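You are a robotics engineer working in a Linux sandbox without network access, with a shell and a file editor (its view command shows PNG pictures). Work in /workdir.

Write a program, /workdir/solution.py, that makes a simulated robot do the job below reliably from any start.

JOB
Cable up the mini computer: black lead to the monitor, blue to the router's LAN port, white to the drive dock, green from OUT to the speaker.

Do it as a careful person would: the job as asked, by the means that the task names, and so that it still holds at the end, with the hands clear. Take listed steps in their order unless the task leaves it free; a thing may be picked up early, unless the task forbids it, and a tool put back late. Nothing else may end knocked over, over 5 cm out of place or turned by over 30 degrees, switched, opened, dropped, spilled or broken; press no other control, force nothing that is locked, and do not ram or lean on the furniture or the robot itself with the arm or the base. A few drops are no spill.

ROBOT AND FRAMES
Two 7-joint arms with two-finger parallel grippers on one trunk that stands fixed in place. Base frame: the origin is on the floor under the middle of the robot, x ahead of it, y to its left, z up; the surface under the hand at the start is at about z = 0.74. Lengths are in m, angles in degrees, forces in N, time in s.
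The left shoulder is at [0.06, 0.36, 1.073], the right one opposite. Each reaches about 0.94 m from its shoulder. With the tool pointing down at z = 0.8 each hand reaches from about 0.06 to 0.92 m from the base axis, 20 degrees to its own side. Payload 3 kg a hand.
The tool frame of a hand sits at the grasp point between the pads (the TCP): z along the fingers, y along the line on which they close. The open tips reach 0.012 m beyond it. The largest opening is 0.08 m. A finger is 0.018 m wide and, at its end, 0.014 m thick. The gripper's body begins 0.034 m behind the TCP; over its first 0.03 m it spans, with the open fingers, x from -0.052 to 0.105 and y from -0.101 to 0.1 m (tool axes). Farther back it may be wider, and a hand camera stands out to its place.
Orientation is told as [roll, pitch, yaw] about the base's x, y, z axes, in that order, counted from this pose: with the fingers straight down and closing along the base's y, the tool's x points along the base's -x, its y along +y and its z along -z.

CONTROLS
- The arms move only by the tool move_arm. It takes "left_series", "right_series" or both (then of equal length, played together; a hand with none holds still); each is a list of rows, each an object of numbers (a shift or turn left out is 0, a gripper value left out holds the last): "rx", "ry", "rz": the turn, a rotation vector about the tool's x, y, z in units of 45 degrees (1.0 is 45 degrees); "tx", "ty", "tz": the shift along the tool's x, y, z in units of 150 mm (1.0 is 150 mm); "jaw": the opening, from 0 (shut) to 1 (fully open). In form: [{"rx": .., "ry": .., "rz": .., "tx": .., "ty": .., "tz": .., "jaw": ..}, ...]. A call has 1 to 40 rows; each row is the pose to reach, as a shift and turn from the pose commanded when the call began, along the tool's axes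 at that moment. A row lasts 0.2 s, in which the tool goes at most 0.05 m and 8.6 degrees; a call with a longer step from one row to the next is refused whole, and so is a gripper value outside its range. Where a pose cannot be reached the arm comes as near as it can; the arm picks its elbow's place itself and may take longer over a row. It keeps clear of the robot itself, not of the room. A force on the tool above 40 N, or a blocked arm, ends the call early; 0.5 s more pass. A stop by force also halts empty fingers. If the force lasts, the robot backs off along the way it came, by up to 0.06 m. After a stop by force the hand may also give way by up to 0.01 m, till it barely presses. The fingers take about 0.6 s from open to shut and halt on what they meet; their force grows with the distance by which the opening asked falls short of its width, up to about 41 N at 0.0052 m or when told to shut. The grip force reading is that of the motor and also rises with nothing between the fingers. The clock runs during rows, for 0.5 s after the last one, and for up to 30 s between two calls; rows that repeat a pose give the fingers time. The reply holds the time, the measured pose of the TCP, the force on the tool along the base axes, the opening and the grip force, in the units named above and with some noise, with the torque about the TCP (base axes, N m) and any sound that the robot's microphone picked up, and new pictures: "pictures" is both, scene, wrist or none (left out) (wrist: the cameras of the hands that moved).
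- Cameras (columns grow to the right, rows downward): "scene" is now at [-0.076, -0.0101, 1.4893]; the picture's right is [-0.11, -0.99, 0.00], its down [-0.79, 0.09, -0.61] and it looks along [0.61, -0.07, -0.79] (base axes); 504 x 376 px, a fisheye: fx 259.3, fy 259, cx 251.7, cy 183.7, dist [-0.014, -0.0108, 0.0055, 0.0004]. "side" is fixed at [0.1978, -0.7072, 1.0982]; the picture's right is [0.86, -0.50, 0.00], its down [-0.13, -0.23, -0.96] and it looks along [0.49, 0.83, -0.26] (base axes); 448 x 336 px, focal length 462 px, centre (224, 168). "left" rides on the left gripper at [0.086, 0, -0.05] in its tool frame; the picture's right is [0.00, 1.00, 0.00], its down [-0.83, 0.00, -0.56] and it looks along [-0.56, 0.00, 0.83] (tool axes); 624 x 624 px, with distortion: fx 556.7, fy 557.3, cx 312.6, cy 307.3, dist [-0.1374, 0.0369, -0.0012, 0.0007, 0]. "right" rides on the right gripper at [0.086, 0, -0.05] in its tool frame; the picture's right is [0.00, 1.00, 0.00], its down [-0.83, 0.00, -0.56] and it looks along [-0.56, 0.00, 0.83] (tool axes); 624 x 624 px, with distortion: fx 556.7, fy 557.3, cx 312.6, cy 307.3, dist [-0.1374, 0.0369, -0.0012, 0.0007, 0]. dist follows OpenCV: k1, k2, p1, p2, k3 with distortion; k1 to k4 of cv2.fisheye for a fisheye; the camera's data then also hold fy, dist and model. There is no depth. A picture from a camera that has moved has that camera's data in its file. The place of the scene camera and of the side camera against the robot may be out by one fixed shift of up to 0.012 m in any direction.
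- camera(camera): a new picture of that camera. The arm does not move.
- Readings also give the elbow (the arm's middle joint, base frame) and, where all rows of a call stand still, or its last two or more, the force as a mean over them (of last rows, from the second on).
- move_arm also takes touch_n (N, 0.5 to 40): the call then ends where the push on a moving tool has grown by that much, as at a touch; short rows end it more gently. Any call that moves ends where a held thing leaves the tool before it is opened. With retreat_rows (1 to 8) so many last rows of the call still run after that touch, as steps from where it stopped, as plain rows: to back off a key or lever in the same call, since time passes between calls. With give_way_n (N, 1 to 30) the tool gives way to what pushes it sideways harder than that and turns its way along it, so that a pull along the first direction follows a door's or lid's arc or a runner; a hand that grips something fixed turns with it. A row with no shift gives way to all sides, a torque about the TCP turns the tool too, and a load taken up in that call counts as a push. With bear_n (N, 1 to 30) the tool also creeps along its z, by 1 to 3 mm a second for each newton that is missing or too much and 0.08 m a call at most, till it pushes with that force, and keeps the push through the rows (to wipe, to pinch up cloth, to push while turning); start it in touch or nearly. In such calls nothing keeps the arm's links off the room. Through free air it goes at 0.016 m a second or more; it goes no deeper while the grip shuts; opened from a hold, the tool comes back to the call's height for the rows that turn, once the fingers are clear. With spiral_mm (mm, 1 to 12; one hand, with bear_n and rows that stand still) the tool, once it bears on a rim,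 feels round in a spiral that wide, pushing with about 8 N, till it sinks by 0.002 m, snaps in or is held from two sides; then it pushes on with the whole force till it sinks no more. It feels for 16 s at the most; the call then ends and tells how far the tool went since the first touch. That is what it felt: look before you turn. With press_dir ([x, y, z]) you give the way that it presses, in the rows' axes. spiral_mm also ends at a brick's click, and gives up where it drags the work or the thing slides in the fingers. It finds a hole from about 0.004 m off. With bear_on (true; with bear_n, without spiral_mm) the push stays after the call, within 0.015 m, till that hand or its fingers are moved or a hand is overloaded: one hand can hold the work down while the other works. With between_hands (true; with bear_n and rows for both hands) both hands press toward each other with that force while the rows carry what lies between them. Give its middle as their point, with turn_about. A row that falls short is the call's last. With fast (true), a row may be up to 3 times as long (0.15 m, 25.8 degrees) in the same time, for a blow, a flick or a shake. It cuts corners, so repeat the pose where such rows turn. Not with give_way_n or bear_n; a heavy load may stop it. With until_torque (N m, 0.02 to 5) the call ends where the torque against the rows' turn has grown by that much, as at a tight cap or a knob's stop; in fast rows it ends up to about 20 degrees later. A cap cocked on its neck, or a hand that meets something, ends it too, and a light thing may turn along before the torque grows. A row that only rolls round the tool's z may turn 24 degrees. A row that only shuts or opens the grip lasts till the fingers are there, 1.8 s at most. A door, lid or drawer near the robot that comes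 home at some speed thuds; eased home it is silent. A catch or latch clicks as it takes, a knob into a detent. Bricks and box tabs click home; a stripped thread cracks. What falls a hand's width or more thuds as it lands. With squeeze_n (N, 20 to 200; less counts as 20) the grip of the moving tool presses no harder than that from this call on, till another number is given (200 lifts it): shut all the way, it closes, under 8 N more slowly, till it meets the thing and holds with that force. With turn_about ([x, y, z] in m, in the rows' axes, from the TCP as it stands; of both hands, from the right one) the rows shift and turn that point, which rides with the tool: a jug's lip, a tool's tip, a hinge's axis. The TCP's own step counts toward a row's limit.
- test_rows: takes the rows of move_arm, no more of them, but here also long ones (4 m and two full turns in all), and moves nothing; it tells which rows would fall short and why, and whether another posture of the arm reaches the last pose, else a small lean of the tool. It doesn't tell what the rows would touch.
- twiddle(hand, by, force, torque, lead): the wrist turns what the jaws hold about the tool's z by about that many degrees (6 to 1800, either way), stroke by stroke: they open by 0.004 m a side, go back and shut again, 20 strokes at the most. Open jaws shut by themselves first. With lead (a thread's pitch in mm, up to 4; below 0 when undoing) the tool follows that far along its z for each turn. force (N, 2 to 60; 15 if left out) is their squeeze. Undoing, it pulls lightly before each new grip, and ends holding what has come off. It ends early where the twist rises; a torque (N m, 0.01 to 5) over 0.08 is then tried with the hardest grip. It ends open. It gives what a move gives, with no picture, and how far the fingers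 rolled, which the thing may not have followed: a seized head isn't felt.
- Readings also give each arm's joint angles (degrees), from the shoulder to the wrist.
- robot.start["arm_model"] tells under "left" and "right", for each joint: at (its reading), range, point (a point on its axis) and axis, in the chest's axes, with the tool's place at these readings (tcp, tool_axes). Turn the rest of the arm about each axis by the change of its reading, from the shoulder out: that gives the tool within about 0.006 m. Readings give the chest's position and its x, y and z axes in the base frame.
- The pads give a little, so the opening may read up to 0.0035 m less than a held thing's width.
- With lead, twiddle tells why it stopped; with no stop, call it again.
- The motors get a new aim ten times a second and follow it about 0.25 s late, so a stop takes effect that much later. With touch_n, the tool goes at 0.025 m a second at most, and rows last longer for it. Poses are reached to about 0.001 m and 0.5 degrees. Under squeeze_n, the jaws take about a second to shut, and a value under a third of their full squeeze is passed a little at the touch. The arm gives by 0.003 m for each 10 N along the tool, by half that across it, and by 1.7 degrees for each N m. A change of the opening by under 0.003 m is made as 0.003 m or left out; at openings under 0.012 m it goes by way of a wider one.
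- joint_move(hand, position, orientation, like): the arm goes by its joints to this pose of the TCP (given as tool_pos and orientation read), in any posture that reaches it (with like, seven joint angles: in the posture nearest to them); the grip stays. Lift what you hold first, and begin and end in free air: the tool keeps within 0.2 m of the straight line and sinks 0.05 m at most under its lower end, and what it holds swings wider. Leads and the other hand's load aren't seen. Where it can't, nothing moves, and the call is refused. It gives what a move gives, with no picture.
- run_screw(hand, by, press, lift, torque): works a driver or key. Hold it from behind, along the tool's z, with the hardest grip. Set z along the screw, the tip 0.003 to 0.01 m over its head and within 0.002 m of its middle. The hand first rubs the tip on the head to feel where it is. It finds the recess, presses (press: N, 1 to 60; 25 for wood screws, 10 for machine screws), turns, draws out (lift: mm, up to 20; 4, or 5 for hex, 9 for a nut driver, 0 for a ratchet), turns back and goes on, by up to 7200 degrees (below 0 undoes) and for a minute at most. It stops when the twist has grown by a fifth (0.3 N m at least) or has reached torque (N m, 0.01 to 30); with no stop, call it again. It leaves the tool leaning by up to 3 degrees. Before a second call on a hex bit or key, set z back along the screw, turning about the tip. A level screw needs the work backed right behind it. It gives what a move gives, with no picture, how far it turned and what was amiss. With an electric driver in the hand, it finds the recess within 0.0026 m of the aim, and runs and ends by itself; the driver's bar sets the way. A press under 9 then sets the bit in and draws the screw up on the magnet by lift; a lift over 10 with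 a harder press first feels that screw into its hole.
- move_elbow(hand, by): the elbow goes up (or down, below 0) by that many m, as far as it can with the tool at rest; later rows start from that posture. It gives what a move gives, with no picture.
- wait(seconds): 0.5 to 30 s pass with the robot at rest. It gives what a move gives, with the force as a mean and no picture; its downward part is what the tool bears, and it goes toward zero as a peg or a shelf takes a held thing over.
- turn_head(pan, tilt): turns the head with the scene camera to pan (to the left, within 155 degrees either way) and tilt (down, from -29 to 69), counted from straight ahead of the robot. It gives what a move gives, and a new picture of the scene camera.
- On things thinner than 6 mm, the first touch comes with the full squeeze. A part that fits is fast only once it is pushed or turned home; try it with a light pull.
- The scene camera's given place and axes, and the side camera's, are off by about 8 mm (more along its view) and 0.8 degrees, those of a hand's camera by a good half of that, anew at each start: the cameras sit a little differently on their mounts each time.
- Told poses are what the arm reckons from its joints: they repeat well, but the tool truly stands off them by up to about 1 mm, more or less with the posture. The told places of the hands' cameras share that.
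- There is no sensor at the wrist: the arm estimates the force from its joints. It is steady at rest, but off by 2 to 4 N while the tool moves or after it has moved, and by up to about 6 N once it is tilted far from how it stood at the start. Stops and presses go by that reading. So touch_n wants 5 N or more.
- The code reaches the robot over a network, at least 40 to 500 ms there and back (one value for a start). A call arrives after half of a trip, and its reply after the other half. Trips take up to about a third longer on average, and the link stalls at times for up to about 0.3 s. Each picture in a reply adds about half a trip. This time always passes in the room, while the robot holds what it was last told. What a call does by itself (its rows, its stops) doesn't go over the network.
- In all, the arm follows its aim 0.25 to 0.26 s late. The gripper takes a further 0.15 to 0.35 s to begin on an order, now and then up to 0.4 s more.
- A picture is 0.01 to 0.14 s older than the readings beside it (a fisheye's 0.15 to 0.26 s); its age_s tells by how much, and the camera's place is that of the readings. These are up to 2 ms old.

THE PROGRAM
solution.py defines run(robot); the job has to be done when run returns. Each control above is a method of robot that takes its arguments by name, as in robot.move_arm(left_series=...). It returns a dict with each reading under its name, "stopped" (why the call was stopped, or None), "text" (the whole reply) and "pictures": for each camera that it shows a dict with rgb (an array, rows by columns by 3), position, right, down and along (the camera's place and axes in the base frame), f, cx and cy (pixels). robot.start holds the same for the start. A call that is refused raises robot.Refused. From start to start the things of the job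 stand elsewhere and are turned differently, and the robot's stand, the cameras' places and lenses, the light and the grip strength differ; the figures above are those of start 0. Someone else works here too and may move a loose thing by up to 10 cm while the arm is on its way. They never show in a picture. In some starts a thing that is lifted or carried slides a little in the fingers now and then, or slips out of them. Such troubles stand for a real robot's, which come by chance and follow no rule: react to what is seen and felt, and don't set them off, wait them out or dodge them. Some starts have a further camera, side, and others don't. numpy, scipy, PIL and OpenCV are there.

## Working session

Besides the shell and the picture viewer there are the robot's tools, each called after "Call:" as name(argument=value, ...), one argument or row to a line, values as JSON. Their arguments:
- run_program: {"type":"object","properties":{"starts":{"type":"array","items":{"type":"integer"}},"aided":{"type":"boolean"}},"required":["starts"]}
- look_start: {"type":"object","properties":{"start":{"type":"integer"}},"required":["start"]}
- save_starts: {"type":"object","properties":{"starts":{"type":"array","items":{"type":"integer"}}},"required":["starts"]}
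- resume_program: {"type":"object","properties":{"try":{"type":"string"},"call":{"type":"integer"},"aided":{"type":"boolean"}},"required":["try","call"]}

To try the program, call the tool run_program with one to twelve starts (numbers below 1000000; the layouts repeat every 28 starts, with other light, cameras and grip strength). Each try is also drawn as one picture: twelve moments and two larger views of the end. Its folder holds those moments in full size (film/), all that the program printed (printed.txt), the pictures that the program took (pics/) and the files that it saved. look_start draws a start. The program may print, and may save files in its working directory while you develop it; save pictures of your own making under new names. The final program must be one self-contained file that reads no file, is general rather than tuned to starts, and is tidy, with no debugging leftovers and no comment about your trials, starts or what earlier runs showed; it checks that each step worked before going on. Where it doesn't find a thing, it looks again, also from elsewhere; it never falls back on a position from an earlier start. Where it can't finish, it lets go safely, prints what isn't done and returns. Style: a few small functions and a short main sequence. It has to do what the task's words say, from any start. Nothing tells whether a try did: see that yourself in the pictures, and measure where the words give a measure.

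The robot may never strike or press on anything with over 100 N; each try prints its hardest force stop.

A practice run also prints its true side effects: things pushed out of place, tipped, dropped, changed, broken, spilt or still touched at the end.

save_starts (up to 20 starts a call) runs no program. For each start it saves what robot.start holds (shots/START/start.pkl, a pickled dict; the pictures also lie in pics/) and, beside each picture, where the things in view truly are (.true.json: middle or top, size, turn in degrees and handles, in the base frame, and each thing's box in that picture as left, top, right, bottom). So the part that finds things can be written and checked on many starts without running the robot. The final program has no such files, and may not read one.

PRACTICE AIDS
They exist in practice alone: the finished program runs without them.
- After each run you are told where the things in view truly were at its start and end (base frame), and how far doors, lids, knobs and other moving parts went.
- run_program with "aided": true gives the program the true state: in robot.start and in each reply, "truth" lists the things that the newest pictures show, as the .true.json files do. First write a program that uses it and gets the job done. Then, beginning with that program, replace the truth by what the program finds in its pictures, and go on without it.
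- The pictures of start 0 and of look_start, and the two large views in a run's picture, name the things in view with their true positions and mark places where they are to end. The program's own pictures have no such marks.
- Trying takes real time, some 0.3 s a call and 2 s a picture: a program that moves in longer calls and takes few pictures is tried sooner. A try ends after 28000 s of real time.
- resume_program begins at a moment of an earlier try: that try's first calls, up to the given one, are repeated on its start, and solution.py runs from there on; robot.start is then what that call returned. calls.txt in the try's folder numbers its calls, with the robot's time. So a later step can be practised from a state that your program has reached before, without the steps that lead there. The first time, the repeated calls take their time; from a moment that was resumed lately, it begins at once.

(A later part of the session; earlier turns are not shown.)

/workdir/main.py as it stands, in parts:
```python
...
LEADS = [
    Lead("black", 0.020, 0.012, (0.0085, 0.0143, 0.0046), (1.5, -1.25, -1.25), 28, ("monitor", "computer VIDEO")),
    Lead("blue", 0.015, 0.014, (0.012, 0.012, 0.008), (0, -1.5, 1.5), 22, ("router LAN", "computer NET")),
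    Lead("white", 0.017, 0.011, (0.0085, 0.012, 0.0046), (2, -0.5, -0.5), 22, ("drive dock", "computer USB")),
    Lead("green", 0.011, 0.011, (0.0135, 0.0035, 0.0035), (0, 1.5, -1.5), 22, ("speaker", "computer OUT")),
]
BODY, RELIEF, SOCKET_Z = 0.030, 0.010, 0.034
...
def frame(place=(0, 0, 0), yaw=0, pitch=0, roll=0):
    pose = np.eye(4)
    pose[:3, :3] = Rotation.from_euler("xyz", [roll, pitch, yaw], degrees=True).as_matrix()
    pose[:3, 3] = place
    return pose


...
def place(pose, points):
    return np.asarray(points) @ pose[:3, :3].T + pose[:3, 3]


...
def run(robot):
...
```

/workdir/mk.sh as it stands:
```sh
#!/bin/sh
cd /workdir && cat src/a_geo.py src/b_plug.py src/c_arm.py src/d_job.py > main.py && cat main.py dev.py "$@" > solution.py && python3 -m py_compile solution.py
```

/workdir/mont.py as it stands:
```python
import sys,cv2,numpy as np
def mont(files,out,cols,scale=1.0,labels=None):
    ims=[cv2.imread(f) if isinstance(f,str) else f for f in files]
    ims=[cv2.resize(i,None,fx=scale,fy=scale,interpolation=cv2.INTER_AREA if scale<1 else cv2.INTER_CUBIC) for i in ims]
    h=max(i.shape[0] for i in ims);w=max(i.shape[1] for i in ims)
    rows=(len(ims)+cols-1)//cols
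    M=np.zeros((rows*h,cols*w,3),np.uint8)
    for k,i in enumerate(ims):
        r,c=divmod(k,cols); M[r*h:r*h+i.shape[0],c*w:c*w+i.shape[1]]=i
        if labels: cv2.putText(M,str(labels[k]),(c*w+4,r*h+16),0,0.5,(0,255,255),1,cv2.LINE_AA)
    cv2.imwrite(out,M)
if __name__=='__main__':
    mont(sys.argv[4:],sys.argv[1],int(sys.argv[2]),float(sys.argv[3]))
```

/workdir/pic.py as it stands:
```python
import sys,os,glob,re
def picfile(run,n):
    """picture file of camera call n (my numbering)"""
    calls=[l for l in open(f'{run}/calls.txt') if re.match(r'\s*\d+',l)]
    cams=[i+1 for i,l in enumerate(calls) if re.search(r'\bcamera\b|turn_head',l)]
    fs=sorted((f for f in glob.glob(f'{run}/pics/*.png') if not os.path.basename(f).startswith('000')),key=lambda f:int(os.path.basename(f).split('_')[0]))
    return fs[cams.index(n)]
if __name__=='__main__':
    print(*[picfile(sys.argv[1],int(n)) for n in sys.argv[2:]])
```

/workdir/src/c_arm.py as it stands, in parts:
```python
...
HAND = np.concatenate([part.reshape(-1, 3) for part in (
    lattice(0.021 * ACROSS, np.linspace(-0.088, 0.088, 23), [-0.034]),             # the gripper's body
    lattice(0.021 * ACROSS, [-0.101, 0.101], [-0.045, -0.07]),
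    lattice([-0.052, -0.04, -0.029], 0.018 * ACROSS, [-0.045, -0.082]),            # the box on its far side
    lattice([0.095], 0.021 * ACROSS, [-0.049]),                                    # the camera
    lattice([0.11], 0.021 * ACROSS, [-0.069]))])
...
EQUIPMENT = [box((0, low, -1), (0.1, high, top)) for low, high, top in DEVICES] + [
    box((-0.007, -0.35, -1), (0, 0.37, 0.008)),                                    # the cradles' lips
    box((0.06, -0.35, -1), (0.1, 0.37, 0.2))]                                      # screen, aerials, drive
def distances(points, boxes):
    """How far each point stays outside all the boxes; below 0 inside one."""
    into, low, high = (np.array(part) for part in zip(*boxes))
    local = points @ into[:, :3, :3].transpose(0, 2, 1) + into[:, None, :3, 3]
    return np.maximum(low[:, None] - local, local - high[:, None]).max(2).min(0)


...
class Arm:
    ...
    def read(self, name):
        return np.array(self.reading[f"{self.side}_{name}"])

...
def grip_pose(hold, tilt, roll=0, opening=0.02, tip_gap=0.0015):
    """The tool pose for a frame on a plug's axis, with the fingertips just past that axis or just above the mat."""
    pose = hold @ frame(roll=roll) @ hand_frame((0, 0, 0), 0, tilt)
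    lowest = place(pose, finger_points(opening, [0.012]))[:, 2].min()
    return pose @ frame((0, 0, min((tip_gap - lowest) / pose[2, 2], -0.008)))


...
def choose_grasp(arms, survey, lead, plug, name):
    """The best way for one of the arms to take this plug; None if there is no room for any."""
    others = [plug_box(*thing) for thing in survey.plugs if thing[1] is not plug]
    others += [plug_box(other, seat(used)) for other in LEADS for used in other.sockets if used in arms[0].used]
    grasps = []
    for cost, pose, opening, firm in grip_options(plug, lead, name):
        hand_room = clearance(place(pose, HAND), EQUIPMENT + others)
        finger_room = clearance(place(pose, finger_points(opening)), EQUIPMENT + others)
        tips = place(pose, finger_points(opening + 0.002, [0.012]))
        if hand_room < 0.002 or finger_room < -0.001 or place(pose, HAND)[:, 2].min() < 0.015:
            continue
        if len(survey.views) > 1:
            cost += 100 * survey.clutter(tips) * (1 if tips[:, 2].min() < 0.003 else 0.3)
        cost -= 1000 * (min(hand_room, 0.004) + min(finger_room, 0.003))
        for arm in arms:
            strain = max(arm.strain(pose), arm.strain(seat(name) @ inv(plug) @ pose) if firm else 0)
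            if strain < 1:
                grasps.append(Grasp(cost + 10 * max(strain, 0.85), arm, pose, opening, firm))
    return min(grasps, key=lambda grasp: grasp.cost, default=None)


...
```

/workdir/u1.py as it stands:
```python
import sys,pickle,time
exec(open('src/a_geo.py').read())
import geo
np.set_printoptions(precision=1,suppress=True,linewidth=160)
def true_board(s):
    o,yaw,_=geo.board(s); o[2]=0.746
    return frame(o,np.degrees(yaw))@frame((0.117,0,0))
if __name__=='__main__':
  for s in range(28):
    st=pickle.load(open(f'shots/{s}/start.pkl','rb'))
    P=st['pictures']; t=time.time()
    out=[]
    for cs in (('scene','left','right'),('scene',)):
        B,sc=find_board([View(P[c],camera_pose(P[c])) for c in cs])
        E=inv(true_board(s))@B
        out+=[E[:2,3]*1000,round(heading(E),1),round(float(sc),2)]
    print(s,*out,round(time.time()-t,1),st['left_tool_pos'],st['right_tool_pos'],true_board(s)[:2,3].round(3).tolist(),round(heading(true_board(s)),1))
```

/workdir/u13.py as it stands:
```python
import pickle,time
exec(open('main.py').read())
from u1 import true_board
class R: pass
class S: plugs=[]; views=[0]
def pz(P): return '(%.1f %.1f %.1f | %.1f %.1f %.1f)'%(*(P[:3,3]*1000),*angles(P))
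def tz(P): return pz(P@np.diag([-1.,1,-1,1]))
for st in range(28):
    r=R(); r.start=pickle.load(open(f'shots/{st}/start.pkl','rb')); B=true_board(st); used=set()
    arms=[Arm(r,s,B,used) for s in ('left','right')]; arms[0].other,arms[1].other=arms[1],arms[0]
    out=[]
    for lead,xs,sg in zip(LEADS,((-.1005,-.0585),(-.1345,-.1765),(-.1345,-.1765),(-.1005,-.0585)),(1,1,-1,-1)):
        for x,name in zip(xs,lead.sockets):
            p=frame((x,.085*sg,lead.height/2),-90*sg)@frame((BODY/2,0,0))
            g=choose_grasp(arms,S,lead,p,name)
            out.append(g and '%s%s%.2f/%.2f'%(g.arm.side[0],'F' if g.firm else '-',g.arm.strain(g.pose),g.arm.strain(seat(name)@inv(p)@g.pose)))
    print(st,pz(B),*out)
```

```bash
cd /workdir && python3 - <<'E'
exec(open('main.py').read())
lead=LEADS[3]
p=frame((-.1005,-.085,lead.height/2),90)@frame((BODY/2,0,0))
for roll in range(0,-12,-1):
    pose=grip_pose(p@frame((-0.023,0,0)),30,roll,0.016)
    d=distances(place(pose,HAND),EQUIPMENT); print(roll,round(d.min()*1000,1),HAND[d.argmin()],place(pose,HAND)[d.argmin()].round(3),place(pose,HAND)[:,2].min().round(3), (inv(pose)@p@frame((-0.023,0,0)))[:3,3].round(4))
E
grep -n "HAND\b" -A8 old/src_013/c_arm.py | head -40; grep -n "def grip_options" -A25 old/src_013/c_arm.py
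```

```text
0 -0.5 [ 0.    -0.101 -0.045] [ 0.001 -0.122  0.055] 0.011 [0.     0.     0.0126]
-1 0.2 [ 0.021 -0.101 -0.045] [-0.    -0.14   0.047] 0.011 [-0.    -0.     0.013]
-2 1.0 [ 0.021 -0.101 -0.045] [-0.001 -0.14   0.049] 0.011 [ 0.     -0.      0.0135]
-3 1.8 [ 0.021 -0.101 -0.045] [-0.002 -0.141  0.051] 0.011 [-0.      0.      0.0139]
-4 2.6 [ 0.021 -0.101 -0.045] [-0.003 -0.141  0.053] 0.011 [0.     0.     0.0143]
-5 3.5 [ 0.021 -0.101 -0.045] [-0.003 -0.141  0.055] 0.011 [0.     0.     0.0148]
-6 4.4 [ 0.021 -0.101 -0.045] [-0.004 -0.141  0.057] 0.011 [0.     0.     0.0152]
-7 5.4 [ 0.021 -0.101 -0.045] [-0.005 -0.142  0.06 ] 0.011 [ 0.     -0.      0.0157]
-8 6.4 [ 0.021 -0.101 -0.045] [-0.006 -0.142  0.062] 0.011 [0.     0.     0.0161]
-9 7.4 [ 0.021 -0.101 -0.045] [-0.007 -0.142  0.064] 0.011 [0.     0.     0.0165]
-10 8.5 [ 0.021 -0.101 -0.045] [-0.009 -0.142  0.066] 0.011 [0.    0.    0.017]
-11 9.7 [ 0.021 -0.101 -0.045] [-0.01  -0.142  0.068] 0.011 [ 0.     -0.      0.0174]
5:HAND = np.concatenate([part.reshape(-1, 3) for part in (
6-    lattice(0.021 * ACROSS, np.linspace(-0.088, 0.088, 23), [-0.034]),             # the gripper's body
7-    lattice(0.021 * ACROSS, [-0.101, 0.101], [-0.045, -0.07]),
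8-    lattice([-0.052, -0.04, -0.029], 0.018 * ACROSS, [-0.045, -0.082]),            # the box on its far side
9-    lattice([0.095], 0.021 * ACROSS, [-0.049]),                                    # the camera
10-    lattice([0.11], 0.021 * ACROSS, [-0.069]))])
11-
12-
13-def finger_points(opening, heights=(0.012, 0.004, -0.005)):
--
211:        hand_room = clearance(place(pose, HAND), EQUIPMENT + others)
212-        finger_room = clearance(place(pose, finger_points(opening)), EQUIPMENT + others)
213-        if hand_room < 0.002 or finger_room < -0.001:
214-            continue
215-        tips = place(pose, finger_points(opening + 0.002, [0.012]))
216-        cost += 100 * survey.clutter(tips) * (1 if tips[:, 2].min() < 0.003 else 0.3)
217-        cost -= 1000 * (min(hand_room, 0.004) + min(finger_room, 0.003))
218-        for arm in arms:
219-            strain = max(arm.strain(pose), arm.strain(seat(name) @ inv(plug) @ pose) if firm else 0)
--
234:        room = min(clearance(place(pose, HAND), EQUIPMENT) for pose in (regrip, spot @ inv(held)))
235-        cost = 200 * survey.clutter(place(spot, ground)) + 100 * norm((spot - plug)[:2, 3]) + 0.05 * abs(yaw)
236-        cost += 500 * (max(strain - 0.96, 0) + max(arm.strain(spot @ inv(held)) - 0.98, 0)) + 5000 * max(0.012 - room, 0)
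237-        spots.append((cost, spot))
238-    return min(spots, key=lambda spot: spot[0])[1]
193:def grip_options(plug, lead, name):
194-    """Ways to hold a plug as (cost, pose, opening, firm). Near the devices the hand must roll away from them."""
195-    tilt, backs = firm_style(name)
196-    firm = product(backs, [tilt], range(-6, 7), [0.0015], [0], [True])
197-    loose = product((0.015, 0.022, 0.009), (0, 10), range(-20, 21, 4), (0.001, 0.0045), (0, 180), [False])
198-    for (back, tilt, roll, tip_gap, flip, is_firm), play in product([*firm, *loose], (0.003, 0.005, 0.008)):
199-        opening = lead.width + play + 0.005 * abs(np.sin(np.radians(roll)))
200-        cost = 0.25 * abs(roll) + 300 * abs(back - backs[0]) + 1000 * tip_gap - 250 * min(play, 0.006)
201-        cost += 0 if is_firm else 15 + 0.1 * tilt + flip / 90
202-        yield cost, grip_pose(plug, lead, back, tilt, roll, opening, tip_gap, flip), opening, is_firm
203-
204-
205-def choose_grasp(arms, survey, lead, plug, name):
206-    """The best way for one of the arms to take this plug; None if there is no room for any."""
207-    others = [plug_box(*thing) for thing in survey.plugs if thing[1] is not plug]
208-    others += [plug_box(other, seat(used)) for other in LEADS for used in other.sockets if used in arms[0].used]
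209-    grasps = []
210-    for cost, pose, opening, firm in grip_options(plug, lead, name):
211-        hand_room = clearance(place(pose, HAND), EQUIPMENT + others)
212-        finger_room = clearance(place(pose, finger_points(opening)), EQUIPMENT + others)
213-        if hand_room < 0.002 or finger_room < -0.001:
214-            continue
215-        tips = place(pose, finger_points(opening + 0.002, [0.012]))
216-        cost += 100 * survey.clutter(tips) * (1 if tips[:, 2].min() < 0.003 else 0.3)
217-        cost -= 1000 * (min(hand_room, 0.004) + min(finger_room, 0.003))
218-        for arm in arms:
```

```bash
cd /workdir && sed -i 's/\[:, 2\].min() < 0.015:/[:, 2].min() < 0.009:/' src/c_arm.py && ./mk.sh && python3 u13.py | cut -c40-
```

```text
.77/0.78 l-0.82/0.96 lF0.75/0.83 lF0.69/0.89 rF0.73/0.80 rF0.68/0.90 rF0.73/0.70 r-0.81/0.97
.80/0.86 l-0.84/0.97 lF0.78/0.86 lF0.72/0.89 rF0.80/0.85 rF0.75/0.98 rF0.79/0.73 r-0.88/1.05
.77/0.82 l-0.82/0.95 lF0.75/0.84 lF0.69/0.87 rF0.82/0.88 rF0.77/1.00 rF0.82/0.77 r-0.90/1.07
.80/0.87 l-0.83/0.95 lF0.77/0.86 lF0.71/0.88 rF0.94/0.99 r-0.93/1.18 rF0.93/0.87 l-0.89/1.11
.80/0.84 l-0.84/0.97 lF0.77/0.86 lF0.72/0.90 rF0.81/0.87 rF0.76/0.99 rF0.81/0.76 r-0.89/1.06
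79/0.82 l-0.84/0.97 lF0.77/0.85 lF0.71/0.90 rF0.83/0.90 rF0.78/1.00 rF0.83/0.79 r-0.91/1.07
.75/0.80 l-0.79/0.93 lF0.73/0.82 lF0.67/0.85 rF0.81/0.87 rF0.76/0.99 rF0.80/0.75 r-0.89/1.06
80/0.83 l-0.84/0.98 lF0.77/0.86 lF0.72/0.90 rF0.86/0.92 r-0.84/1.09 rF0.86/0.82 r-0.93/1.10
.77/0.82 l-0.82/0.95 lF0.75/0.84 lF0.69/0.88 rF0.79/0.85 rF0.74/0.97 rF0.79/0.74 r-0.87/1.04
.80/0.85 l-0.84/0.98 lF0.78/0.87 lF0.72/0.90 rF0.86/0.92 r-0.84/1.09 rF0.85/0.81 r-0.94/1.10
.75/0.76 l-0.80/0.93 lF0.72/0.80 lF0.67/0.86 rF0.75/0.82 rF0.70/0.92 rF0.75/0.72 r-0.83/0.99
0.76/0.81 l-0.80/0.93 lF0.74/0.82 lF0.68/0.86 rF0.79/0.84 rF0.74/0.97 rF0.78/0.72 r-0.87/1.04
0.82/0.86 l-0.86/1.00 lF0.80/0.88 lF0.74/0.92 rF0.76/0.82 rF0.71/0.94 rF0.76/0.72 r-0.84/1.01
F0.77/0.87 l-0.80/0.92 lF0.75/0.84 lF0.69/0.85 rF0.89/0.93 r-0.89/1.13 rF0.87/0.79 r-0.97/1.15
.77/0.80 l-0.82/0.95 lF0.75/0.83 lF0.69/0.88 rF0.83/0.90 rF0.78/1.00 rF0.83/0.79 r-0.91/1.07
.76/0.76 l-0.81/0.95 lF0.74/0.82 lF0.68/0.88 rF0.82/0.89 rF0.76/0.97 rF0.83/0.81 r-0.89/1.05
0.80/0.83 l-0.85/0.98 lF0.78/0.86 lF0.72/0.91 rF0.82/0.89 rF0.77/0.99 rF0.82/0.78 r-0.90/1.07
.80/0.83 l-0.85/0.99 lF0.78/0.86 lF0.72/0.91 rF0.83/0.89 rF0.77/0.99 rF0.83/0.79 r-0.90/1.06
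F0.82/0.89 l-0.86/0.98 lF0.80/0.89 lF0.74/0.91 rF0.91/0.97 r-0.90/1.15 rF0.90/0.84 r-0.99/1.16
0.78/0.81 l-0.82/0.96 lF0.76/0.84 lF0.70/0.89 rF0.80/0.87 rF0.75/0.97 rF0.80/0.76 r-0.88/1.05
F0.79/0.81 l-0.84/0.98 lF0.77/0.85 lF0.71/0.90 rF0.74/0.80 rF0.68/0.90 rF0.74/0.70 r-0.81/0.97
.75/0.78 l-0.80/0.94 lF0.73/0.81 lF0.67/0.86 rF0.82/0.89 rF0.77/0.99 rF0.82/0.78 r-0.90/1.06
0.78/0.82 l-0.82/0.96 lF0.76/0.84 lF0.70/0.88 rF0.87/0.94 r-0.86/1.11 rF0.87/0.83 r-0.95/1.11
.79/0.81 l-0.83/0.97 lF0.76/0.85 lF0.71/0.90 rF0.81/0.88 rF0.76/0.98 rF0.81/0.78 r-0.89/1.05
0.80/0.85 l-0.83/0.97 lF0.77/0.86 lF0.71/0.89 rF0.81/0.87 rF0.76/0.99 rF0.80/0.75 r-0.89/1.06
.78/0.79 l-0.84/0.98 lF0.76/0.84 lF0.71/0.90 rF0.85/0.92 rF0.81/1.00 rF0.86/0.83 r-0.92/1.08
0.72/0.75 l-0.77/0.90 lF0.70/0.78 lF0.64/0.83 rF0.76/0.82 rF0.71/0.94 rF0.76/0.72 r-0.84/1.01
0.75/0.80 l-0.79/0.92 lF0.72/0.81 lF0.67/0.85 rF0.80/0.85 rF0.75/0.98 rF0.79/0.74 r-0.88/1.05
```

Call:
run_program(
  starts=[1,7],
  aided=true,
)

```text
start 1: the program ran to its end; ended at 648 s after 340 calls; force stops 0; side effects: none; picture: runs/014_start1/film.png
truly, at the start (base frame, m): black lead middle [0.725, 0.283, 0.749]; black plug middle [0.729, 0.137, 0.752], turned 173.0 degrees; black plug middle [0.688, 0.142, 0.752], turned 173.0 degrees; blue lead middle [0.65, 0.292, 0.749]; blue plug middle [0.654, 0.144, 0.753], turned 173.0 degrees; blue plug middle [0.612, 0.149, 0.753], turned 173.0 degrees; white lead middle [0.597, -0.155, 0.748]; white plug middle [0.635, -0.014, 0.751], turned -7.0 degrees; white plug middle [0.593, -0.009, 0.751], turned -7.0 degrees; green lead middle [0.672, -0.164, 0.748]; green plug middle [0.711, -0.02, 0.751], turned -7.0 degrees; green plug middle [0.669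, -0.015, 0.751], turned -7.0 degrees; speaker middle [0.794, -0.248, 0.821], turned -97.0 degrees; door lever middle [0.389, 0.622, 1.021], turned to -0.0 degrees (shut 0.0, open 40.0); drive dock middle [0.809, -0.119, 0.807], turned -97.0 degrees; small monitor middle [0.865, 0.354, 0.837], turned -97.0 degrees
truly, at the end (base frame, m): black lead middle [0.686, 0.254, 0.761]; black plug middle [0.776, 0.118, 0.78], turned -99.0 degrees; black plug middle [0.804, 0.361, 0.78], turned -95.0 degrees; blue lead middle [0.641, 0.165, 0.758]; blue plug middle [0.786, 0.191, 0.78], turned -97.0 degrees; blue plug middle [0.774, 0.083, 0.78], turned -97.0 degrees; white lead middle [0.622, -0.038, 0.759]; white plug middle [0.748, -0.112, 0.78], turned -97.0 degrees; white plug middle [0.768, 0.049, 0.78], turned -94.0 degrees; green lead middle [0.652, -0.103, 0.763]; green plug middle [0.767, 0.016, 0.78], turned -97.0 degrees; green plug middle [0.735, -0.241, 0.78], turned -97.0 degrees; door lever middle [0.389, 0.622, 1.021], turned to -0.0 degrees (shut 0.0, open 40.0)
truly, parts that move: door lever turns from 0 (shut) to 40 (open) degrees: -0 at the start, -0 to -0 on the way, -0 at the end
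Trying again, white lead to drive dock: the white plug is no longer where it was seen.
Trying again, white lead to drive dock: the white plug is no longer where it was seen.
Trying again, white lead to drive dock: the white plug is no longer where it was seen.
Trying again, white lead to computer USB: the white plug is no longer where it was seen.
Trying again, white lead to computer USB: the white plug is no longer where it was seen.
All four leads are plugged in at both ends.

start 7: the program ran to its end; ended at 563 s after 371 calls; force stops 1, the hardest at 40 N; side effects: none; picture: runs/014_start7/film.png
truly, at the start (base frame, m): black lead middle [0.713, 0.304, 0.749]; black plug middle [0.738, 0.16, 0.752], turned -178.0 degrees; black plug middle [0.695, 0.159, 0.752], turned -178.0 degrees; blue lead middle [0.637, 0.302, 0.749]; blue plug middle [0.662, 0.156, 0.753], turned -178.0 degrees; blue plug middle [0.62, 0.155, 0.753], turned -178.0 degrees; white lead middle [0.649, -0.148, 0.748]; white plug middle [0.666, -0.003, 0.751], turned 2.0 degrees; white plug middle [0.624, -0.004, 0.751], turned 2.0 degrees; green lead middle [0.725, -0.146, 0.748]; green plug middle [0.742, 0.002, 0.751], turned 2.0 degrees; green plug middle [0.7, 0.001, 0.751], turned 2.0 degrees; speaker middle [0.857, -0.212, 0.821], turned -88.0 degrees; drive dock middle [0.853, -0.082, 0.807], turned -88.0 degrees; door lever middle [0.389, 0.672, 1.021], turned to -0.0 degrees (shut 0.0, open 40.0); teal job board middle [0.761, 0.08, 0.766], turned -88.0 degrees
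truly, at the end (base frame, m): black lead middle [0.676, 0.267, 0.761]; black plug middle [0.787, 0.148, 0.78], turned -91.0 degrees; black plug middle [0.779, 0.392, 0.78], turned -86.0 degrees; blue lead middle [0.646, 0.178, 0.758]; blue plug middle [0.786, 0.222, 0.78], turned -88.0 degrees; blue plug middle [0.79, 0.114, 0.78], turned -91.0 degrees; white lead middle [0.676, -0.061, 0.761]; white plug middle [0.792, -0.085, 0.78], turned -87.0 degrees; white plug middle [0.788, 0.078, 0.78], turned -84.0 degrees; green lead middle [0.649, -0.15, 0.755]; green plug middle [0.799, -0.214, 0.78], turned -88.0 degrees; green plug middle [0.701, -0.205, 0.753], turned -126.0 degrees; speaker middle [0.857, -0.212, 0.821], turned -88.0 degrees; drive dock middle [0.853, -0.083, 0.807], turned -88.0 degrees; teal job board middle [0.761, 0.08, 0.766], turned -88.0 degrees; mini computer middle [0.849, 0.083, 0.777], turned -88.0 degrees
truly, parts that move: door lever turns from 0 (shut) to 40 (open) degrees: -0 at the start, -0 to -0 on the way, -0 at the end
ite lead to drive dock: the right arm did not get there (out of reach).
Trying again, white lead to drive dock: the right arm did not get there (out of reach).
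Trying again, white lead to computer USB: the right arm did not get there (out of reach).
Trying again, white lead to computer USB: the right arm did not get there (out of reach).
Trying again, white lead to computer USB: the right arm did not get there (out of reach).
Trying again, white lead to computer USB: the right arm did not get there (out of reach).
Trying again, white lead to computer USB: the right arm did not get there (out of reach).
Trying again, white lead to computer USB: the right arm did not get there (out of reach).
Trying again, white lead to computer USB: the right arm did not get there (out of reach).
Trying again, white lead to computer USB: the right arm did not get there (out of reach).
Trying again, green lead to speaker: the right arm did not get there (out of reach).
Trying again, green lead to speaker: the right arm did not get there (out of reach).
Trying again, green lead to speaker: the right arm did not get there (out of reach).
Trying again, green lead to speaker: the right arm did not get there (out of reach).
Trying again, green lead to speaker: the right arm did not get there (out of reach).
Trying again, green lead to speaker: the right arm did not get there (out of reach).
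Trying again, green lead to speaker: the right arm did not get there (out of reach).
Trying again, green lead to speaker: the right arm did not get there (out of reach).
Trying again, green lead to computer OUT: the right arm did not get there (out of reach).
Trying again, green lead to computer OUT: the right arm did not get there (out of reach).
Trying again, green lead to computer OUT: the right arm did not get there (out of reach).
Trying again, green lead to computer OUT: the right arm did not get there (out of reach).
Trying again, green lead to computer OUT: the right arm did not get there (out of reach).
Trying again, green lead to computer OUT: the right arm did not get there (out of reach).
Trying again, green lead to computer OUT: the right arm did not get there (out of reach).
Trying again, green lead to computer OUT: the right arm did not get there (out of reach).
Not done: black lead to monitor, black lead to computer VIDEO, blue lead to router LAN, blue lead to computer NET, white lead to drive dock, white lead to computer USB, green lead to speaker, green lead to computer OUT.
```

```bash
cd /workdir; grep -v "^   #" runs/014_start1/log.txt | cut -c1-190
```

```text
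  = find_board ('(820.0 44.0 746.0 | 0.0 0.0 -9.0)', 0.62)
> calibrate right
  = find_board ('(784.0 44.0 746.0 | 0.0 0.0 -7.0)', 0.49)
  = adjust_camera ('(0.6 -3.0 -1.1 | 0.2 0.1 0.0)', '(-7.5 6.2 -1.0 | 0.0 0.0 0.5)', '(777.3 51.1 745.0 | 0.0 0.0 -6.5)', 27)
> calibrate left
  = find_board ('(776.0 52.0 746.0 | 0.0 0.0 -7.0)', 0.5)
  = adjust_camera ('(1.3 -1.7 4.0 | -0.6 -0.3 -0.3)', '(2.7 -1.0 1.2 | 0.0 0.0 0.3)', '(778.6 50.7 747.2 | 0.0 0.0 -6.7)', 34)
> connect black monitor
  survey #32 black(-58.3 84.3 5.9|-0 -0 -90) black(-100.4 84.3 5.9|-0 -0 -90)
  = choose_grasp left loose cost 18.8 (-60.9 84.4 18.4 | 12.0 0.0 -90.2) open 26.3 strain 0.84
  = choose_grasp left firm cost 1.4 (-101.4 90.5 17.8 | 5.2 -14.9 -91.3) open 28.6 strain 0.80
  survey #36 blue(-135.0 84.9 7.0|0 0 -90) black(-58.9 84.1 5.3|-0 0 -90) black(-101.2 84.3 5.5|-0 0 -90)
  = choose_grasp left firm cost 13.1 (-102.0 90.5 17.2 | 4.1 -14.9 -91.1) open 23.5 strain 0.81
> take left black
> insert left monitor
  = see_socket ('monitor', '(1.1 0.2 -0.0 | 0.0 0.0 0.0)')
  fit hand #49 change (0.2 -0.4 0.4 | 0.8 0.1 0.1) score 0.80 (first 0.80 of 1)
  = see_in_hand (17.7 -0.4 -16.4 | -3.2 15.1 0.1)
  = is_fast (True, '(-0.1 0.2 -0.6 | -0.2 0.0 0.1)')
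  fit seat #59 change (0.2 0.0 0.2 | -0.0 -0.4 0.1) score 0.62 (first 0.61 of 5)
  = see_seated (0.2 0.0 0.2 | -0.0 -0.4 0.1)
> connect black computer VIDEO
  survey #61 black(-66.3 91.4 5.8|-0 0 -51)
  = choose_grasp left firm cost 2.3 (-71.4 95.5 18.3 | 6.2 -14.9 -52.3) open 28.7 strain 0.81
  survey #65 black(-66.0 91.2 5.0|-0 0 -51)
  = choose_grasp left firm cost 2.4 (-71.2 95.4 18.3 | 6.2 -14.8 -52.4) open 28.7 strain 0.81
> take left black
> insert left computer VIDEO
  = see_socket ('computer VIDEO', '(-0.0 -0.1 0.0 | 0.0 0.0 0.0)')
  fit hand #78 change (0.1 -0.5 1.0 | 1.0 -0.2 0.0) score 0.86 (first 0.86 of 1)
  = see_in_hand (17.8 -0.4 -17.5 | -4.9 14.8 0.1)
  = is_fast (True, '(0.6 -0.1 -0.6 | -0.0 0.1 0.1)')
  fit seat #88 change (0.5 -0.6 -0.3 | 0.2 0.1 -1.1) score 0.95 (first 0.95 of 5)
  = see_seated (0.5 -0.6 -0.3 | 0.2 0.1 -1.1)
> connect blue router LAN
  survey #90 blue(-134.8 84.9 6.9|0 -0 -90) blue(-176.3 84.9 6.8|0 -0 -90)
  = choose_grasp left firm cost 0.1 (-134.8 90.2 15.4 | 0.0 -15.0 -90.2) open 23.0 strain 0.78
  = choose_grasp left firm cost 0.1 (-176.3 90.2 15.4 | 0.0 -15.0 -90.0) open 23.0 strain 0.72
  survey #94 blue(-176.7 84.9 6.9|0 0 -90) blue(-135.4 84.8 6.8|0 0 -90)
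  = choose_grasp left firm cost 0.1 (-135.4 90.2 15.4 | 0.1 -15.0 -90.3) open 23.0 strain 0.78
> take left blue
> insert left router LAN
  = see_socket ('router LAN', '(0.7 0.1 0.1 | 0.0 0.0 0.0)')
  fit hand #107 change (-1.4 -0.3 0.7 | 0.8 0.1 -0.1) score 0.82 (first 0.82 of 1)
  = see_in_hand (16.2 -0.3 -12.6 | 0.8 15.1 -0.1)
  = is_fast (True, '(-1.8 0.5 0.0 | -0.0 0.1 -0.1)')
  fit seat #117 change (0.1 0.1 -0.2 | -0.0 0.2 0.1) score 1.00 (first 1.00 of 6)
  = see_seated (0.1 0.1 -0.2 | -0.0 0.2 0.1)
> connect blue computer NET
  survey #119 blue(-179.2 81.7 6.9|0 0 -69)
  = choose_grasp left firm cost 0.4 (-181.1 86.7 15.4 | 0.0 -15.0 -69.5) open 23.0 strain 0.69
  survey #123 blue(-179.5 81.3 6.5|0 0 -69)
  = choose_grasp left firm cost 0.4 (-181.4 86.4 15.4 | 0.0 -15.0 -69.4) open 23.0 strain 0.69
> take left blue
> insert left computer NET
  = see_socket ('computer NET', '(0.2 0.1 -0.3 | 0.0 0.0 0.0)')
  fit hand #136 change (-0.8 -0.2 0.6 | -0.7 0.3 -0.0) score 0.95 (first 0.95 of 1)
  = see_in_hand (16.8 -0.2 -13.2 | -0.7 15.3 -0.0)
  = is_fast (True, '(-0.4 -0.3 0.2 | 0.0 0.2 -0.0)')
  fit seat #146 change (0.6 -0.4 -0.1 | 0.1 0.2 -0.0) score 1.00 (first 1.00 of 6)
  = see_seated (0.6 -0.4 -0.1 | 0.1 0.2 -0.0)
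> connect white drive dock
  elbow [  9.  20.  27. 104.  -6.  62.  45.] -> [ 31.  18.   4. 104.   3.  62.  39.] None
  survey #150
  survey #152 white(-188.3 -387.5 8.4|-90 -0 -90) white(-188.2 -351.1 8.4|90 -0 88)
  = choose_grasp right loose cost 16.5 (-188.3 -387.5 16.4 | 0.0 0.0 -90.2) open 19.0 strain 0.95
  = choose_grasp right loose cost 15.5 (-188.2 -351.1 16.4 | 0.0 0.0 88.0) open 19.0 strain 0.60
  survey #156
> recover left
> recover right
  survey #158
  survey #160 white(-187.8 -350.8 8.4|90 0 88)
  = choose_grasp right loose cost 15.5 (-187.8 -350.8 16.4 | 0.0 0.0 88.0) open 19.0 strain 0.60
  survey #164
> recover left
> recover right
  survey #166
  survey #168 white(-187.7 -350.8 8.4|90 0 88)
  = choose_grasp right loose cost 15.5 (-187.7 -350.8 16.4 | 0.0 0.0 87.9) open 19.0 strain 0.60
  survey #172
> recover left
> recover right
  survey #174 white(-134.7 -84.7 5.6|-0 0 90) white(-176.7 -84.7 5.6|-0 -0 90)
  = choose_grasp right firm cost 0.0 (-134.7 -90.4 15.4 | -0.0 -15.0 90.1) open 25.0 strain 0.80
  = choose_grasp right firm cost 0.0 (-176.6 -90.3 15.4 | -0.0 -15.0 90.2) open 25.0 strain 0.75
  survey #178 white(-175.9 -84.7 5.2|-0 0 90) white(-134.0 -84.8 5.2|-0 0 90) green(-99.9 -84.6 5.1|-0 -0 90)
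  = choose_grasp right firm cost 0.3 (-134.0 -90.6 15.4 | -0.0 -15.0 90.1) open 22.0 strain 0.80
> take right white
> insert right drive dock
  = see_socket ('drive dock', '(-0.4 0.0 0.2 | 0.0 0.0 0.0)')
  fit hand #191 change (0.1 -1.1 0.6 | -0.7 -0.5 -0.1) score 0.97 (first 0.97 of 1)
  = see_in_hand (17.7 -1.1 -14.7 | -0.7 14.5 -0.1)
  = is_fast (True, '(-0.7 -0.3 -0.2 | 0.1 -0.3 -0.1)')
  fit seat #201 change (-1.4 -0.9 0.2 | 0.1 0.0 -0.2) score 1.00 (first 1.00 of 5)
  = see_seated (-1.4 -0.9 0.2 | 0.1 0.0 -0.2)
> connect white computer USB
  survey #203
  survey #205 white(-188.0 -387.7 8.4|-90 0 -91)
  = choose_grasp right loose cost 16.5 (-188.0 -387.7 16.4 | 0.0 0.0 -90.6) open 19.0 strain 0.95
  survey #209
> recover left
> recover right
  survey #211
  survey #213 white(-187.9 -387.6 8.4|-90 -0 -88)
  = choose_grasp right loose cost 16.3 (-187.9 -387.6 16.4 | 0.0 0.0 -88.0) open 19.0 strain 0.93
  survey #217
> recover left
> recover right
  survey #219 white(-178.8 -81.2 5.6|0 0 72)
  = choose_grasp left firm cost 1.2 (-180.6 -86.5 15.4 | 0.0 -15.0 71.6) open 25.0 strain 0.97
  survey #224 white(-179.3 -81.3 5.4|-0 0 72)
  = choose_grasp left firm cost 1.2 (-181.1 -86.7 15.4 | -0.0 -15.0 71.7) open 25.0 strain 0.97
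> take left white
> insert left computer USB
  = see_socket ('computer USB', '(0.4 0.0 0.0 | 0.0 0.0 0.0)')
  fit hand #237 change (0.3 -0.2 -0.7 | -0.1 -0.2 0.2) score 1.00 (first 1.00 of 1)
  = see_in_hand (17.5 -0.2 -15.8 | -0.0 14.8 0.2)
  = is_fast (True, '(0.0 -0.0 0.2 | -0.3 0.3 -0.1)')
  fit seat #247 change (0.8 -0.4 -0.1 | -0.2 0.4 -0.0) score 1.00 (first 1.00 of 5)
  = see_seated (0.8 -0.4 -0.1 | -0.2 0.4 -0.0)
> connect green speaker
  survey #250 green(-58.3 -85.3 5.5|-0 0 89) green(-100.3 -85.1 5.5|-0 -0 90)
  = choose_grasp right loose cost 18.8 (-60.9 -85.2 17.8 | -12.0 0.0 89.4) open 20.3 strain 0.88
  = choose_grasp right firm cost 1.5 (-101.9 -100.8 18.8 | -6.9 -29.8 93.1) open 19.7 strain 0.79
  survey #254 green(-99.9 -84.7 5.2|-0 -0 90) green(-58.0 -84.6 5.3|-0 -0 90)
  = choose_grasp right firm cost 1.5 (-101.4 -100.6 18.8 | -6.9 -29.9 93.2) open 19.7 strain 0.79
> take right green
> insert right speaker
  = see_socket ('speaker', '(0.6 0.2 0.2 | 0.0 0.0 0.0)')
  fit hand #267 change (1.8 -0.9 0.1 | 2.3 -0.1 0.3) score 0.79 (first 0.79 of 1)
  = see_in_hand (21.5 -0.9 -28.2 | 8.4 29.9 0.3)
  = is_fast (True, '(1.0 0.0 -0.4 | 0.2 0.1 -0.3)')
  fit seat #277 change (-0.1 -0.6 0.3 | -0.4 -0.2 0.3) score 0.80 (first 0.80 of 7)
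  = see_seated (-0.1 -0.6 0.3 | -0.4 -0.2 0.3)
> connect green computer OUT
  elbow [ 83.  30. -57. 102.  30.  68.  22.] -> [ 40.  18.  -7. 104.   6.  63.  37.] None
  survey #280 green(-59.8 -86.3 5.5|-0 -0 76)
  = choose_grasp right loose cost 19.5 (-62.4 -85.7 17.8 | -12.0 0.0 76.0) open 20.3 strain 0.89
  survey #284 green(-59.8 -86.2 5.1|-0 -0 77)
  = choose_grasp right loose cost 19.4 (-62.4 -85.6 17.8 | -12.0 0.0 76.5) open 20.3 strain 0.89
> take right green
  = choose_release hand (-71.4 -83.9 19.3 | -12.0 0.0 31.5) plug (-70.0 -86.2 6.7 | 0.0 0.0 31.5)
> shift right
  survey #294 green(-67.8 -86.9 5.5|-0 -0 40)
  = choose_grasp left firm cost 1.0 (-72.3 -90.5 15.8 | -1.0 -15.0 40.5) open 19.1 strain 0.92
  survey #299 green(-68.2 -86.4 5.5|-0 -0 40)
  = choose_grasp left firm cost 1.0 (-72.7 -90.0 15.8 | -1.1 -15.0 40.5) open 19.1 strain 0.92
> take left green
> insert left computer OUT
  = see_socket ('computer OUT', '(0.8 0.0 -0.0 | 0.0 0.0 0.0)')
  fit hand #312 change (-0.6 -0.2 0.3 | -0.4 0.6 0.1) score 0.98 (first 0.98 of 1)
  = see_in_hand (16.9 -0.2 -14.9 | 0.6 15.6 0.1)
  = is_fast (True, '(-0.6 -0.3 0.5 | 0.3 -0.2 0.0)')
  fit seat #322 change (0.4 -0.6 -0.1 | -0.3 0.2 0.0) score 1.00 (first 1.00 of 7)
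  = see_seated (0.4 -0.6 -0.1 | -0.3 0.2 0.0)
> connect black monitor
  fit seat #324 change (1.1 -0.0 0.3 | -0.1 -0.3 1.5) score 0.63 (first 0.63 of 5)
  = see_seated (1.1 -0.0 0.3 | -0.1 -0.3 1.5)
> connect black computer VIDEO
  fit seat #326 change (0.8 -0.2 -0.6 | 0.3 0.6 -2.2) score 0.93 (first 0.92 of 5)
  = see_seated (0.8 -0.2 -0.6 | 0.3 0.6 -2.2)
> connect blue router LAN
  fit seat #328 change (0.1 0.2 -0.2 | -0.1 0.2 0.2) score 1.00 (first 1.00 of 6)
  = see_seated (0.1 0.2 -0.2 | -0.1 0.2 0.2)
> connect blue computer NET
  fit seat #330 change (0.7 -0.4 0.1 | 0.1 0.1 -0.5) score 1.00 (first 1.00 of 6)
  = see_seated (0.7 -0.4 0.1 | 0.1 0.1 -0.5)
> connect white drive dock
  fit seat #333 change (-1.2 -1.0 0.3 | 0.0 -0.1 0.0) score 1.00 (first 1.00 of 5)
  = see_seated (-1.2 -1.0 0.3 | 0.0 -0.1 0.0)
> connect white computer USB
  fit seat #335 change (0.2 -1.4 0.3 | -0.6 -0.5 2.6) score 1.00 (first 1.00 of 5)
  = see_seated (0.2 -1.4 0.3 | -0.6 -0.5 2.6)
> connect green speaker
  fit seat #337 change (-1.4 -0.5 0.7 | -0.4 -0.3 -0.1) score 0.86 (first 0.83 of 7)
  = see_seated (-1.4 -0.5 0.7 | -0.4 -0.3 -0.1)
> connect green computer OUT
  fit seat #339 change (0.4 -0.8 -0.1 | 0.9 0.0 0.5) score 1.00 (first 1.00 of 7)
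  = see_seated (0.4 -0.8 -0.1 | 0.9 0.0 0.5)
END real 925 s
```

```bash
cd /workdir && grep -v "^   #" runs/014_start7/log.txt | cut -c1-170 | awk '/connect green/{f=1} f' | head -50; grep -n "computer OUT" runs/014_start7/log.txt | head -3
```

```text
> connect green speaker
  survey #225 green(-100.1 -85.0 5.5|-0 0 89) green(-58.1 -85.1 5.5|-0 0 90)
  = choose_grasp right firm cost 1.4 (-101.5 -100.5 18.4 | -5.8 -29.9 92.0) open 19.6 strain 0.86
  = choose_grasp right loose cost 19.4 (-60.7 -85.1 17.8 | -12.0 0.0 89.5) open 20.3 strain 0.93
  survey #229 green(-101.1 -85.2 5.6|-0 -0 90) green(-59.5 -85.4 5.5|-0 0 90)
  = choose_grasp right firm cost 1.3 (-102.4 -100.6 18.4 | -5.8 -29.9 92.6) open 19.6 strain 0.86
> take right green
> insert right speaker
  = see_socket ('speaker', '(2.5 -1.2 0.4 | 0.0 0.0 0.0)')
  fit hand #242 change (1.1 -0.3 0.8 | -3.6 -9.2 0.3) score 1.00 (first 1.00 of 1)
  = see_in_hand (21.2 -0.4 -26.2 | 1.2 20.8 -0.6)
!! insert #242 the hand would touch the device
> recover left
> recover right
  survey #248 green(-60.5 -86.6 5.5|-0 -0 71)
  = choose_grasp left loose cost 19.8 (-63.0 -85.7 17.8 | -12.0 0.0 70.8) open 20.3 strain 0.94
  survey #253 green(-62.5 -86.4 5.6|-0 0 71)
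  = choose_grasp left loose cost 19.4 (-65.0 -85.6 17.8 | -12.0 0.0 70.8) open 20.3 strain 0.94
> take left green
  = choose_release hand (-82.1 -85.0 19.3 | -12.0 -0.0 55.8) plug (-80.0 -86.4 7.1 | 0.0 0.0 55.8)
> shift left
  survey #264 green(-79.0 -87.3 5.5|-0 -0 57)
  = choose_grasp right firm cost 1.1 (-87.5 -99.4 17.2 | -2.3 -30.0 57.7) open 19.2 strain 0.84
  survey #268 green(-79.6 -87.1 5.5|-0 -0 57)
  = choose_grasp right firm cost 1.2 (-88.9 -99.5 18.4 | -5.8 -29.9 60.0) open 19.6 strain 0.84
> take right green
> insert right speaker
  = see_socket ('speaker', '(1.3 -0.7 0.8 | 0.0 0.0 0.0)')
  fit hand #281 change (0.1 -0.1 -0.7 | -2.0 -0.2 0.1) score 0.92 (first 0.92 of 1)
  = see_in_hand (19.7 -0.0 -27.1 | 3.0 29.8 0.1)
  = is_fast (True, '(0.9 0.1 -0.2 | 0.3 0.2 -0.1)')
  fit seat #291 change (2.2 1.5 0.9 | -0.2 -0.4 0.4) score 0.98 (first 0.94 of 7)
  = see_seated (2.2 1.5 0.9 | -0.2 -0.4 0.4)
> connect green computer OUT
  elbow [ 69.  30. -44.  94.  25.  69.  18.] -> [35. 24. -3. 95.  4. 66. 30.] None
  survey #294 green(-109.4 -281.8 5.5|0 -0 143)
  = choose_grasp right loose cost 15.7 (-109.4 -281.8 13.5 | 0.0 0.0 142.9) open 19.0 strain 0.87
  survey #298 green(-110.1 -280.0 7.6|3 7 -37)
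  = choose_grasp right firm cost 1.7 (-113.6 -277.9 16.1 | 3.7 -7.5 -38.4) open 19.1 strain 0.79
> take right green
!! take #299 the right arm did not get there (stopped in row 16 (right hand): the force on the tool passed its limit at 40 N (the readings are from after the stop); the c
> recover left
> recover right
> recover left
> recover right
> recover left
> recover right
> recover left
> recover right
> recover left
345:> connect green computer OUT
611:> connect green computer OUT
```

```bash
cd /workdir && sed -n '/connect green speaker/,$p' runs/014_start7/log.txt | cut -c1-330 | sed -n '8,32p;88,125p'; python3 - <<'E'
from pic import picfile
import subprocess
fs=[picfile('runs/014_start7',n) for n in (242,248,294,296,298)]+['runs/014_start7/hand_242.jpg']
subprocess.run(['python3','mont.py','v/a.png','3','0.8']+fs)
E
```

```text
   #228 t=366 r 14 (-104.6 -104.5 95.5 | -0.1 -8.3 89.4) F [ 0.2  0.1 -0.5] gap 30.0    j [  4  28  88 -55]
  survey #229 green(-101.1 -85.2 5.6|-0 -0 90) green(-59.5 -85.4 5.5|-0 0 90)
  = choose_grasp right firm cost 1.3 (-102.4 -100.6 18.4 | -5.8 -29.9 92.6) open 19.6 strain 0.86
> take right green
   #230 t=369 r 6 (-102.2 -100.4 42.3 | -5.7 -29.5 92.7) F [ 1.1 -0.1 -0.3] gap 19.0    j [-10  39  95 -72]
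   #231 t=370 r 2 (-102.2 -100.9 36.8 | -6.2 -30.1 93.0) F [ 1.3 -1.6  0.6] gap 19.0    j [-10  40  95 -72]
   #232 t=371 r 6 (-102.0 -100.4 18.3 | -5.6 -30.0 92.2) F [ 1.9 -0.9  0.6] gap 19.0 7   j [ -9  39  93 -72]
   #233 t=373 r 3 (-102.0 -100.5 18.7 | -5.6 -30.0 92.2) F [ 1.6 -0.9  0.6] gap 9.7    j [ -9  39  93 -72]
   #234 t=374 r 4 (-116.4 -100.2 47.5 | -5.6 -30.0 92.1) F [ 1.1 -1.3 -0.7] gap 9.7    j [-11  40  99 -71]
> insert right speaker
   #235 t=380 r 25 (-114.7 -294.3 61.4 | -5.7 -29.8 2.9) F [ 1.3 -0.  -0.2] gap 9.7    j [ 39 -22 121   4]
   #236 t=381 r 4 (-85.0 -325.2 77.7 | -0.4 -28.2 0.2) F [ 1.1  0.1 -2.1] gap 9.7    j [ 24 -11 117  -1]
   #238 t=382 r 4 (-85.8 -264.3 78.3 | 0.3 -28.1 -0.1) F [ 2.2 -1.4 -1.9] gap 9.7    j [ 33 -16 114   5]
  = see_socket ('speaker', '(2.5 -1.2 0.4 | 0.0 0.0 0.0)')
   #240 t=384 r 4 (-112.4 -295.5 55.0 | -6.0 -29.7 3.1) F [ 2.2  0.4 -0.6] gap 9.7    j [ 38 -22 120   5]
   #241 t=386 r 6 (-125.6 -294.8 60.3 | -4.3 0.2 2.7) F [ 2.2 -0.2 -2. ] gap 9.7    j [ 34 -22 106   1]
  fit hand #242 change (1.1 -0.3 0.8 | -3.6 -9.2 0.3) score 1.00 (first 1.00 of 1)
  = see_in_hand (21.2 -0.4 -26.2 | 1.2 20.8 -0.6)
!! insert #242 the hand would touch the device
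> recover left
> recover right
   #243 t=387 r 2 (-125.5 -294.8 60.2 | -4.3 0.1 2.7) F [ 2.3 -0.4 -1.9] gap 9.7 15   j [ 34 -22 106   1]
   #244 t=389 r 9 (-125.8 -296.2 26.5 | -1.0 -10.8 2.7) F [ 1.4 -0.5 -1.4] gap 9.7 7 TOUCH  j [ 31 -16 113  -4]
   #245 t=391 r 3 (-125.8 -296.0 26.7 | -1.1 -10.8 2.7) F [ 1.3 -0.8 -1.3] gap 15.8    j [ 31 -16 113  -4]
   #246 t=392 r 5 (-144.6 -295.1 78.5 | -1.0 -10.8 2.7) F [ 1.1 -0.3 -1. ] gap 15.8    j [ 34 -19 119  -2]
   #292 t=477 r 12 (-200.3 -76.0 258.8 | 0.1 5.0 -0.1) F [ 0.6 -1.7 -0.4] gap 29.7    j [ 69 -44  94  18]
  elbow [ 69.  30. -44.  94.  25.  69.  18.] -> [35. 24. -3. 95.  4. 66. 30.] None
  survey #294 green(-109.4 -281.8 5.5|0 -0 143)
  = choose_grasp right loose cost 15.7 (-109.4 -281.8 13.5 | 0.0 0.0 142.9) open 19.0 strain 0.87
   #295 t=483 r 13 (-117.4 -291.3 105.8 | 0.0 0.2 68.1) F [ 1.9  0.1 -0.8] gap 29.7    j [ 11   3 105 -54]
   #297 t=487 r 15 (-64.5 -321.1 139.1 | -0.1 -8.1 142.9) F [ 0.3 -0.3 -0.5] gap 29.7    j [  -7   19   86 -131]
  survey #298 green(-110.1 -280.0 7.6|3 7 -37)
  = choose_grasp right firm cost 1.7 (-113.6 -277.9 16.1 | 3.7 -7.5 -38.4) open 19.1 strain 0.79
> take right green
   #299 t=492 r 28 (-93.3 -296.2 99.3 | 2.5 -5.4 -118.2) F [-2.7 -1.4  0.8] gap 18.7  stopped in row 16 (right hand): the force on the tool passed its limit at 40 N (the readings are from after the stop); the commanded pose is now the measured one  j [ -15   34   96 -208]
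!! take #299 the right arm did not get there (stopped in row 16 (right hand): the force on the tool passed its limit at 40 N (the readings are from after the stop); the commanded pose is now the measured one)
> recover left
> recover right
   #300 t=494 r 20 (-126.5 -257.2 129.1 | 0.3 -4.2 -96.2) F [ 1.3 -0.3 -0.6] gap 29.7    j [ -42   89   99 -209]
> recover left
> recover right
   #301 t=495 r 17 (-126.2 -257.0 129.3 | 0.2 -4.3 -96.2) F [ 0.9 -0.1 -0.6] gap 29.7    j [ -42   89   98 -209]
> recover left
> recover right
   #302 t=496 r 17 (-126.3 -256.9 129.3 | 0.2 -4.3 -96.2) F [ 0.7 -0.  -0.5] gap 29.7    j [ -42   89   98 -209]
> recover left
> recover right
   #303 t=496 r 17 (-126.2 -257.0 129.3 | 0.2 -4.3 -96.2) F [ 0.7 -0.1 -0.4] gap 29.7    j [ -42   89   98 -209]
> recover left
> recover right
   #304 t=498 r 17 (-126.2 -257.0 129.3 | 0.2 -4.3 -96.2) F [ 0.9 -0.  -0.7] gap 29.7    j [ -42   89   98 -209]
> recover left
> recover right
   #305 t=498 r 17 (-126.2 -257.0 129.3 | 0.2 -4.3 -96.2) F [ 0.8 -0.1 -0.6] gap 29.7    j [ -42   89   98 -209]
> recover left
> recover right
   #306 t=499 r 17 (-126.2 -257.0 129.3 | 0.2 -4.3 -96.2) F [ 0.8 -0.1 -0.8] gap 29.7    j [ -42   89   98 -209]
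> recover left
> recover right
> connect black monitor
   #307 t=500 r 17 (-126.2 -257.0 129.3 | 0.2 -4.3 -96.2) F [ 0.8 -0.  -0.5] gap 29.7    j [ -42   89   98 -209]
!! see_seated #307 the right arm did not get there (out of reach)
> recover left
```

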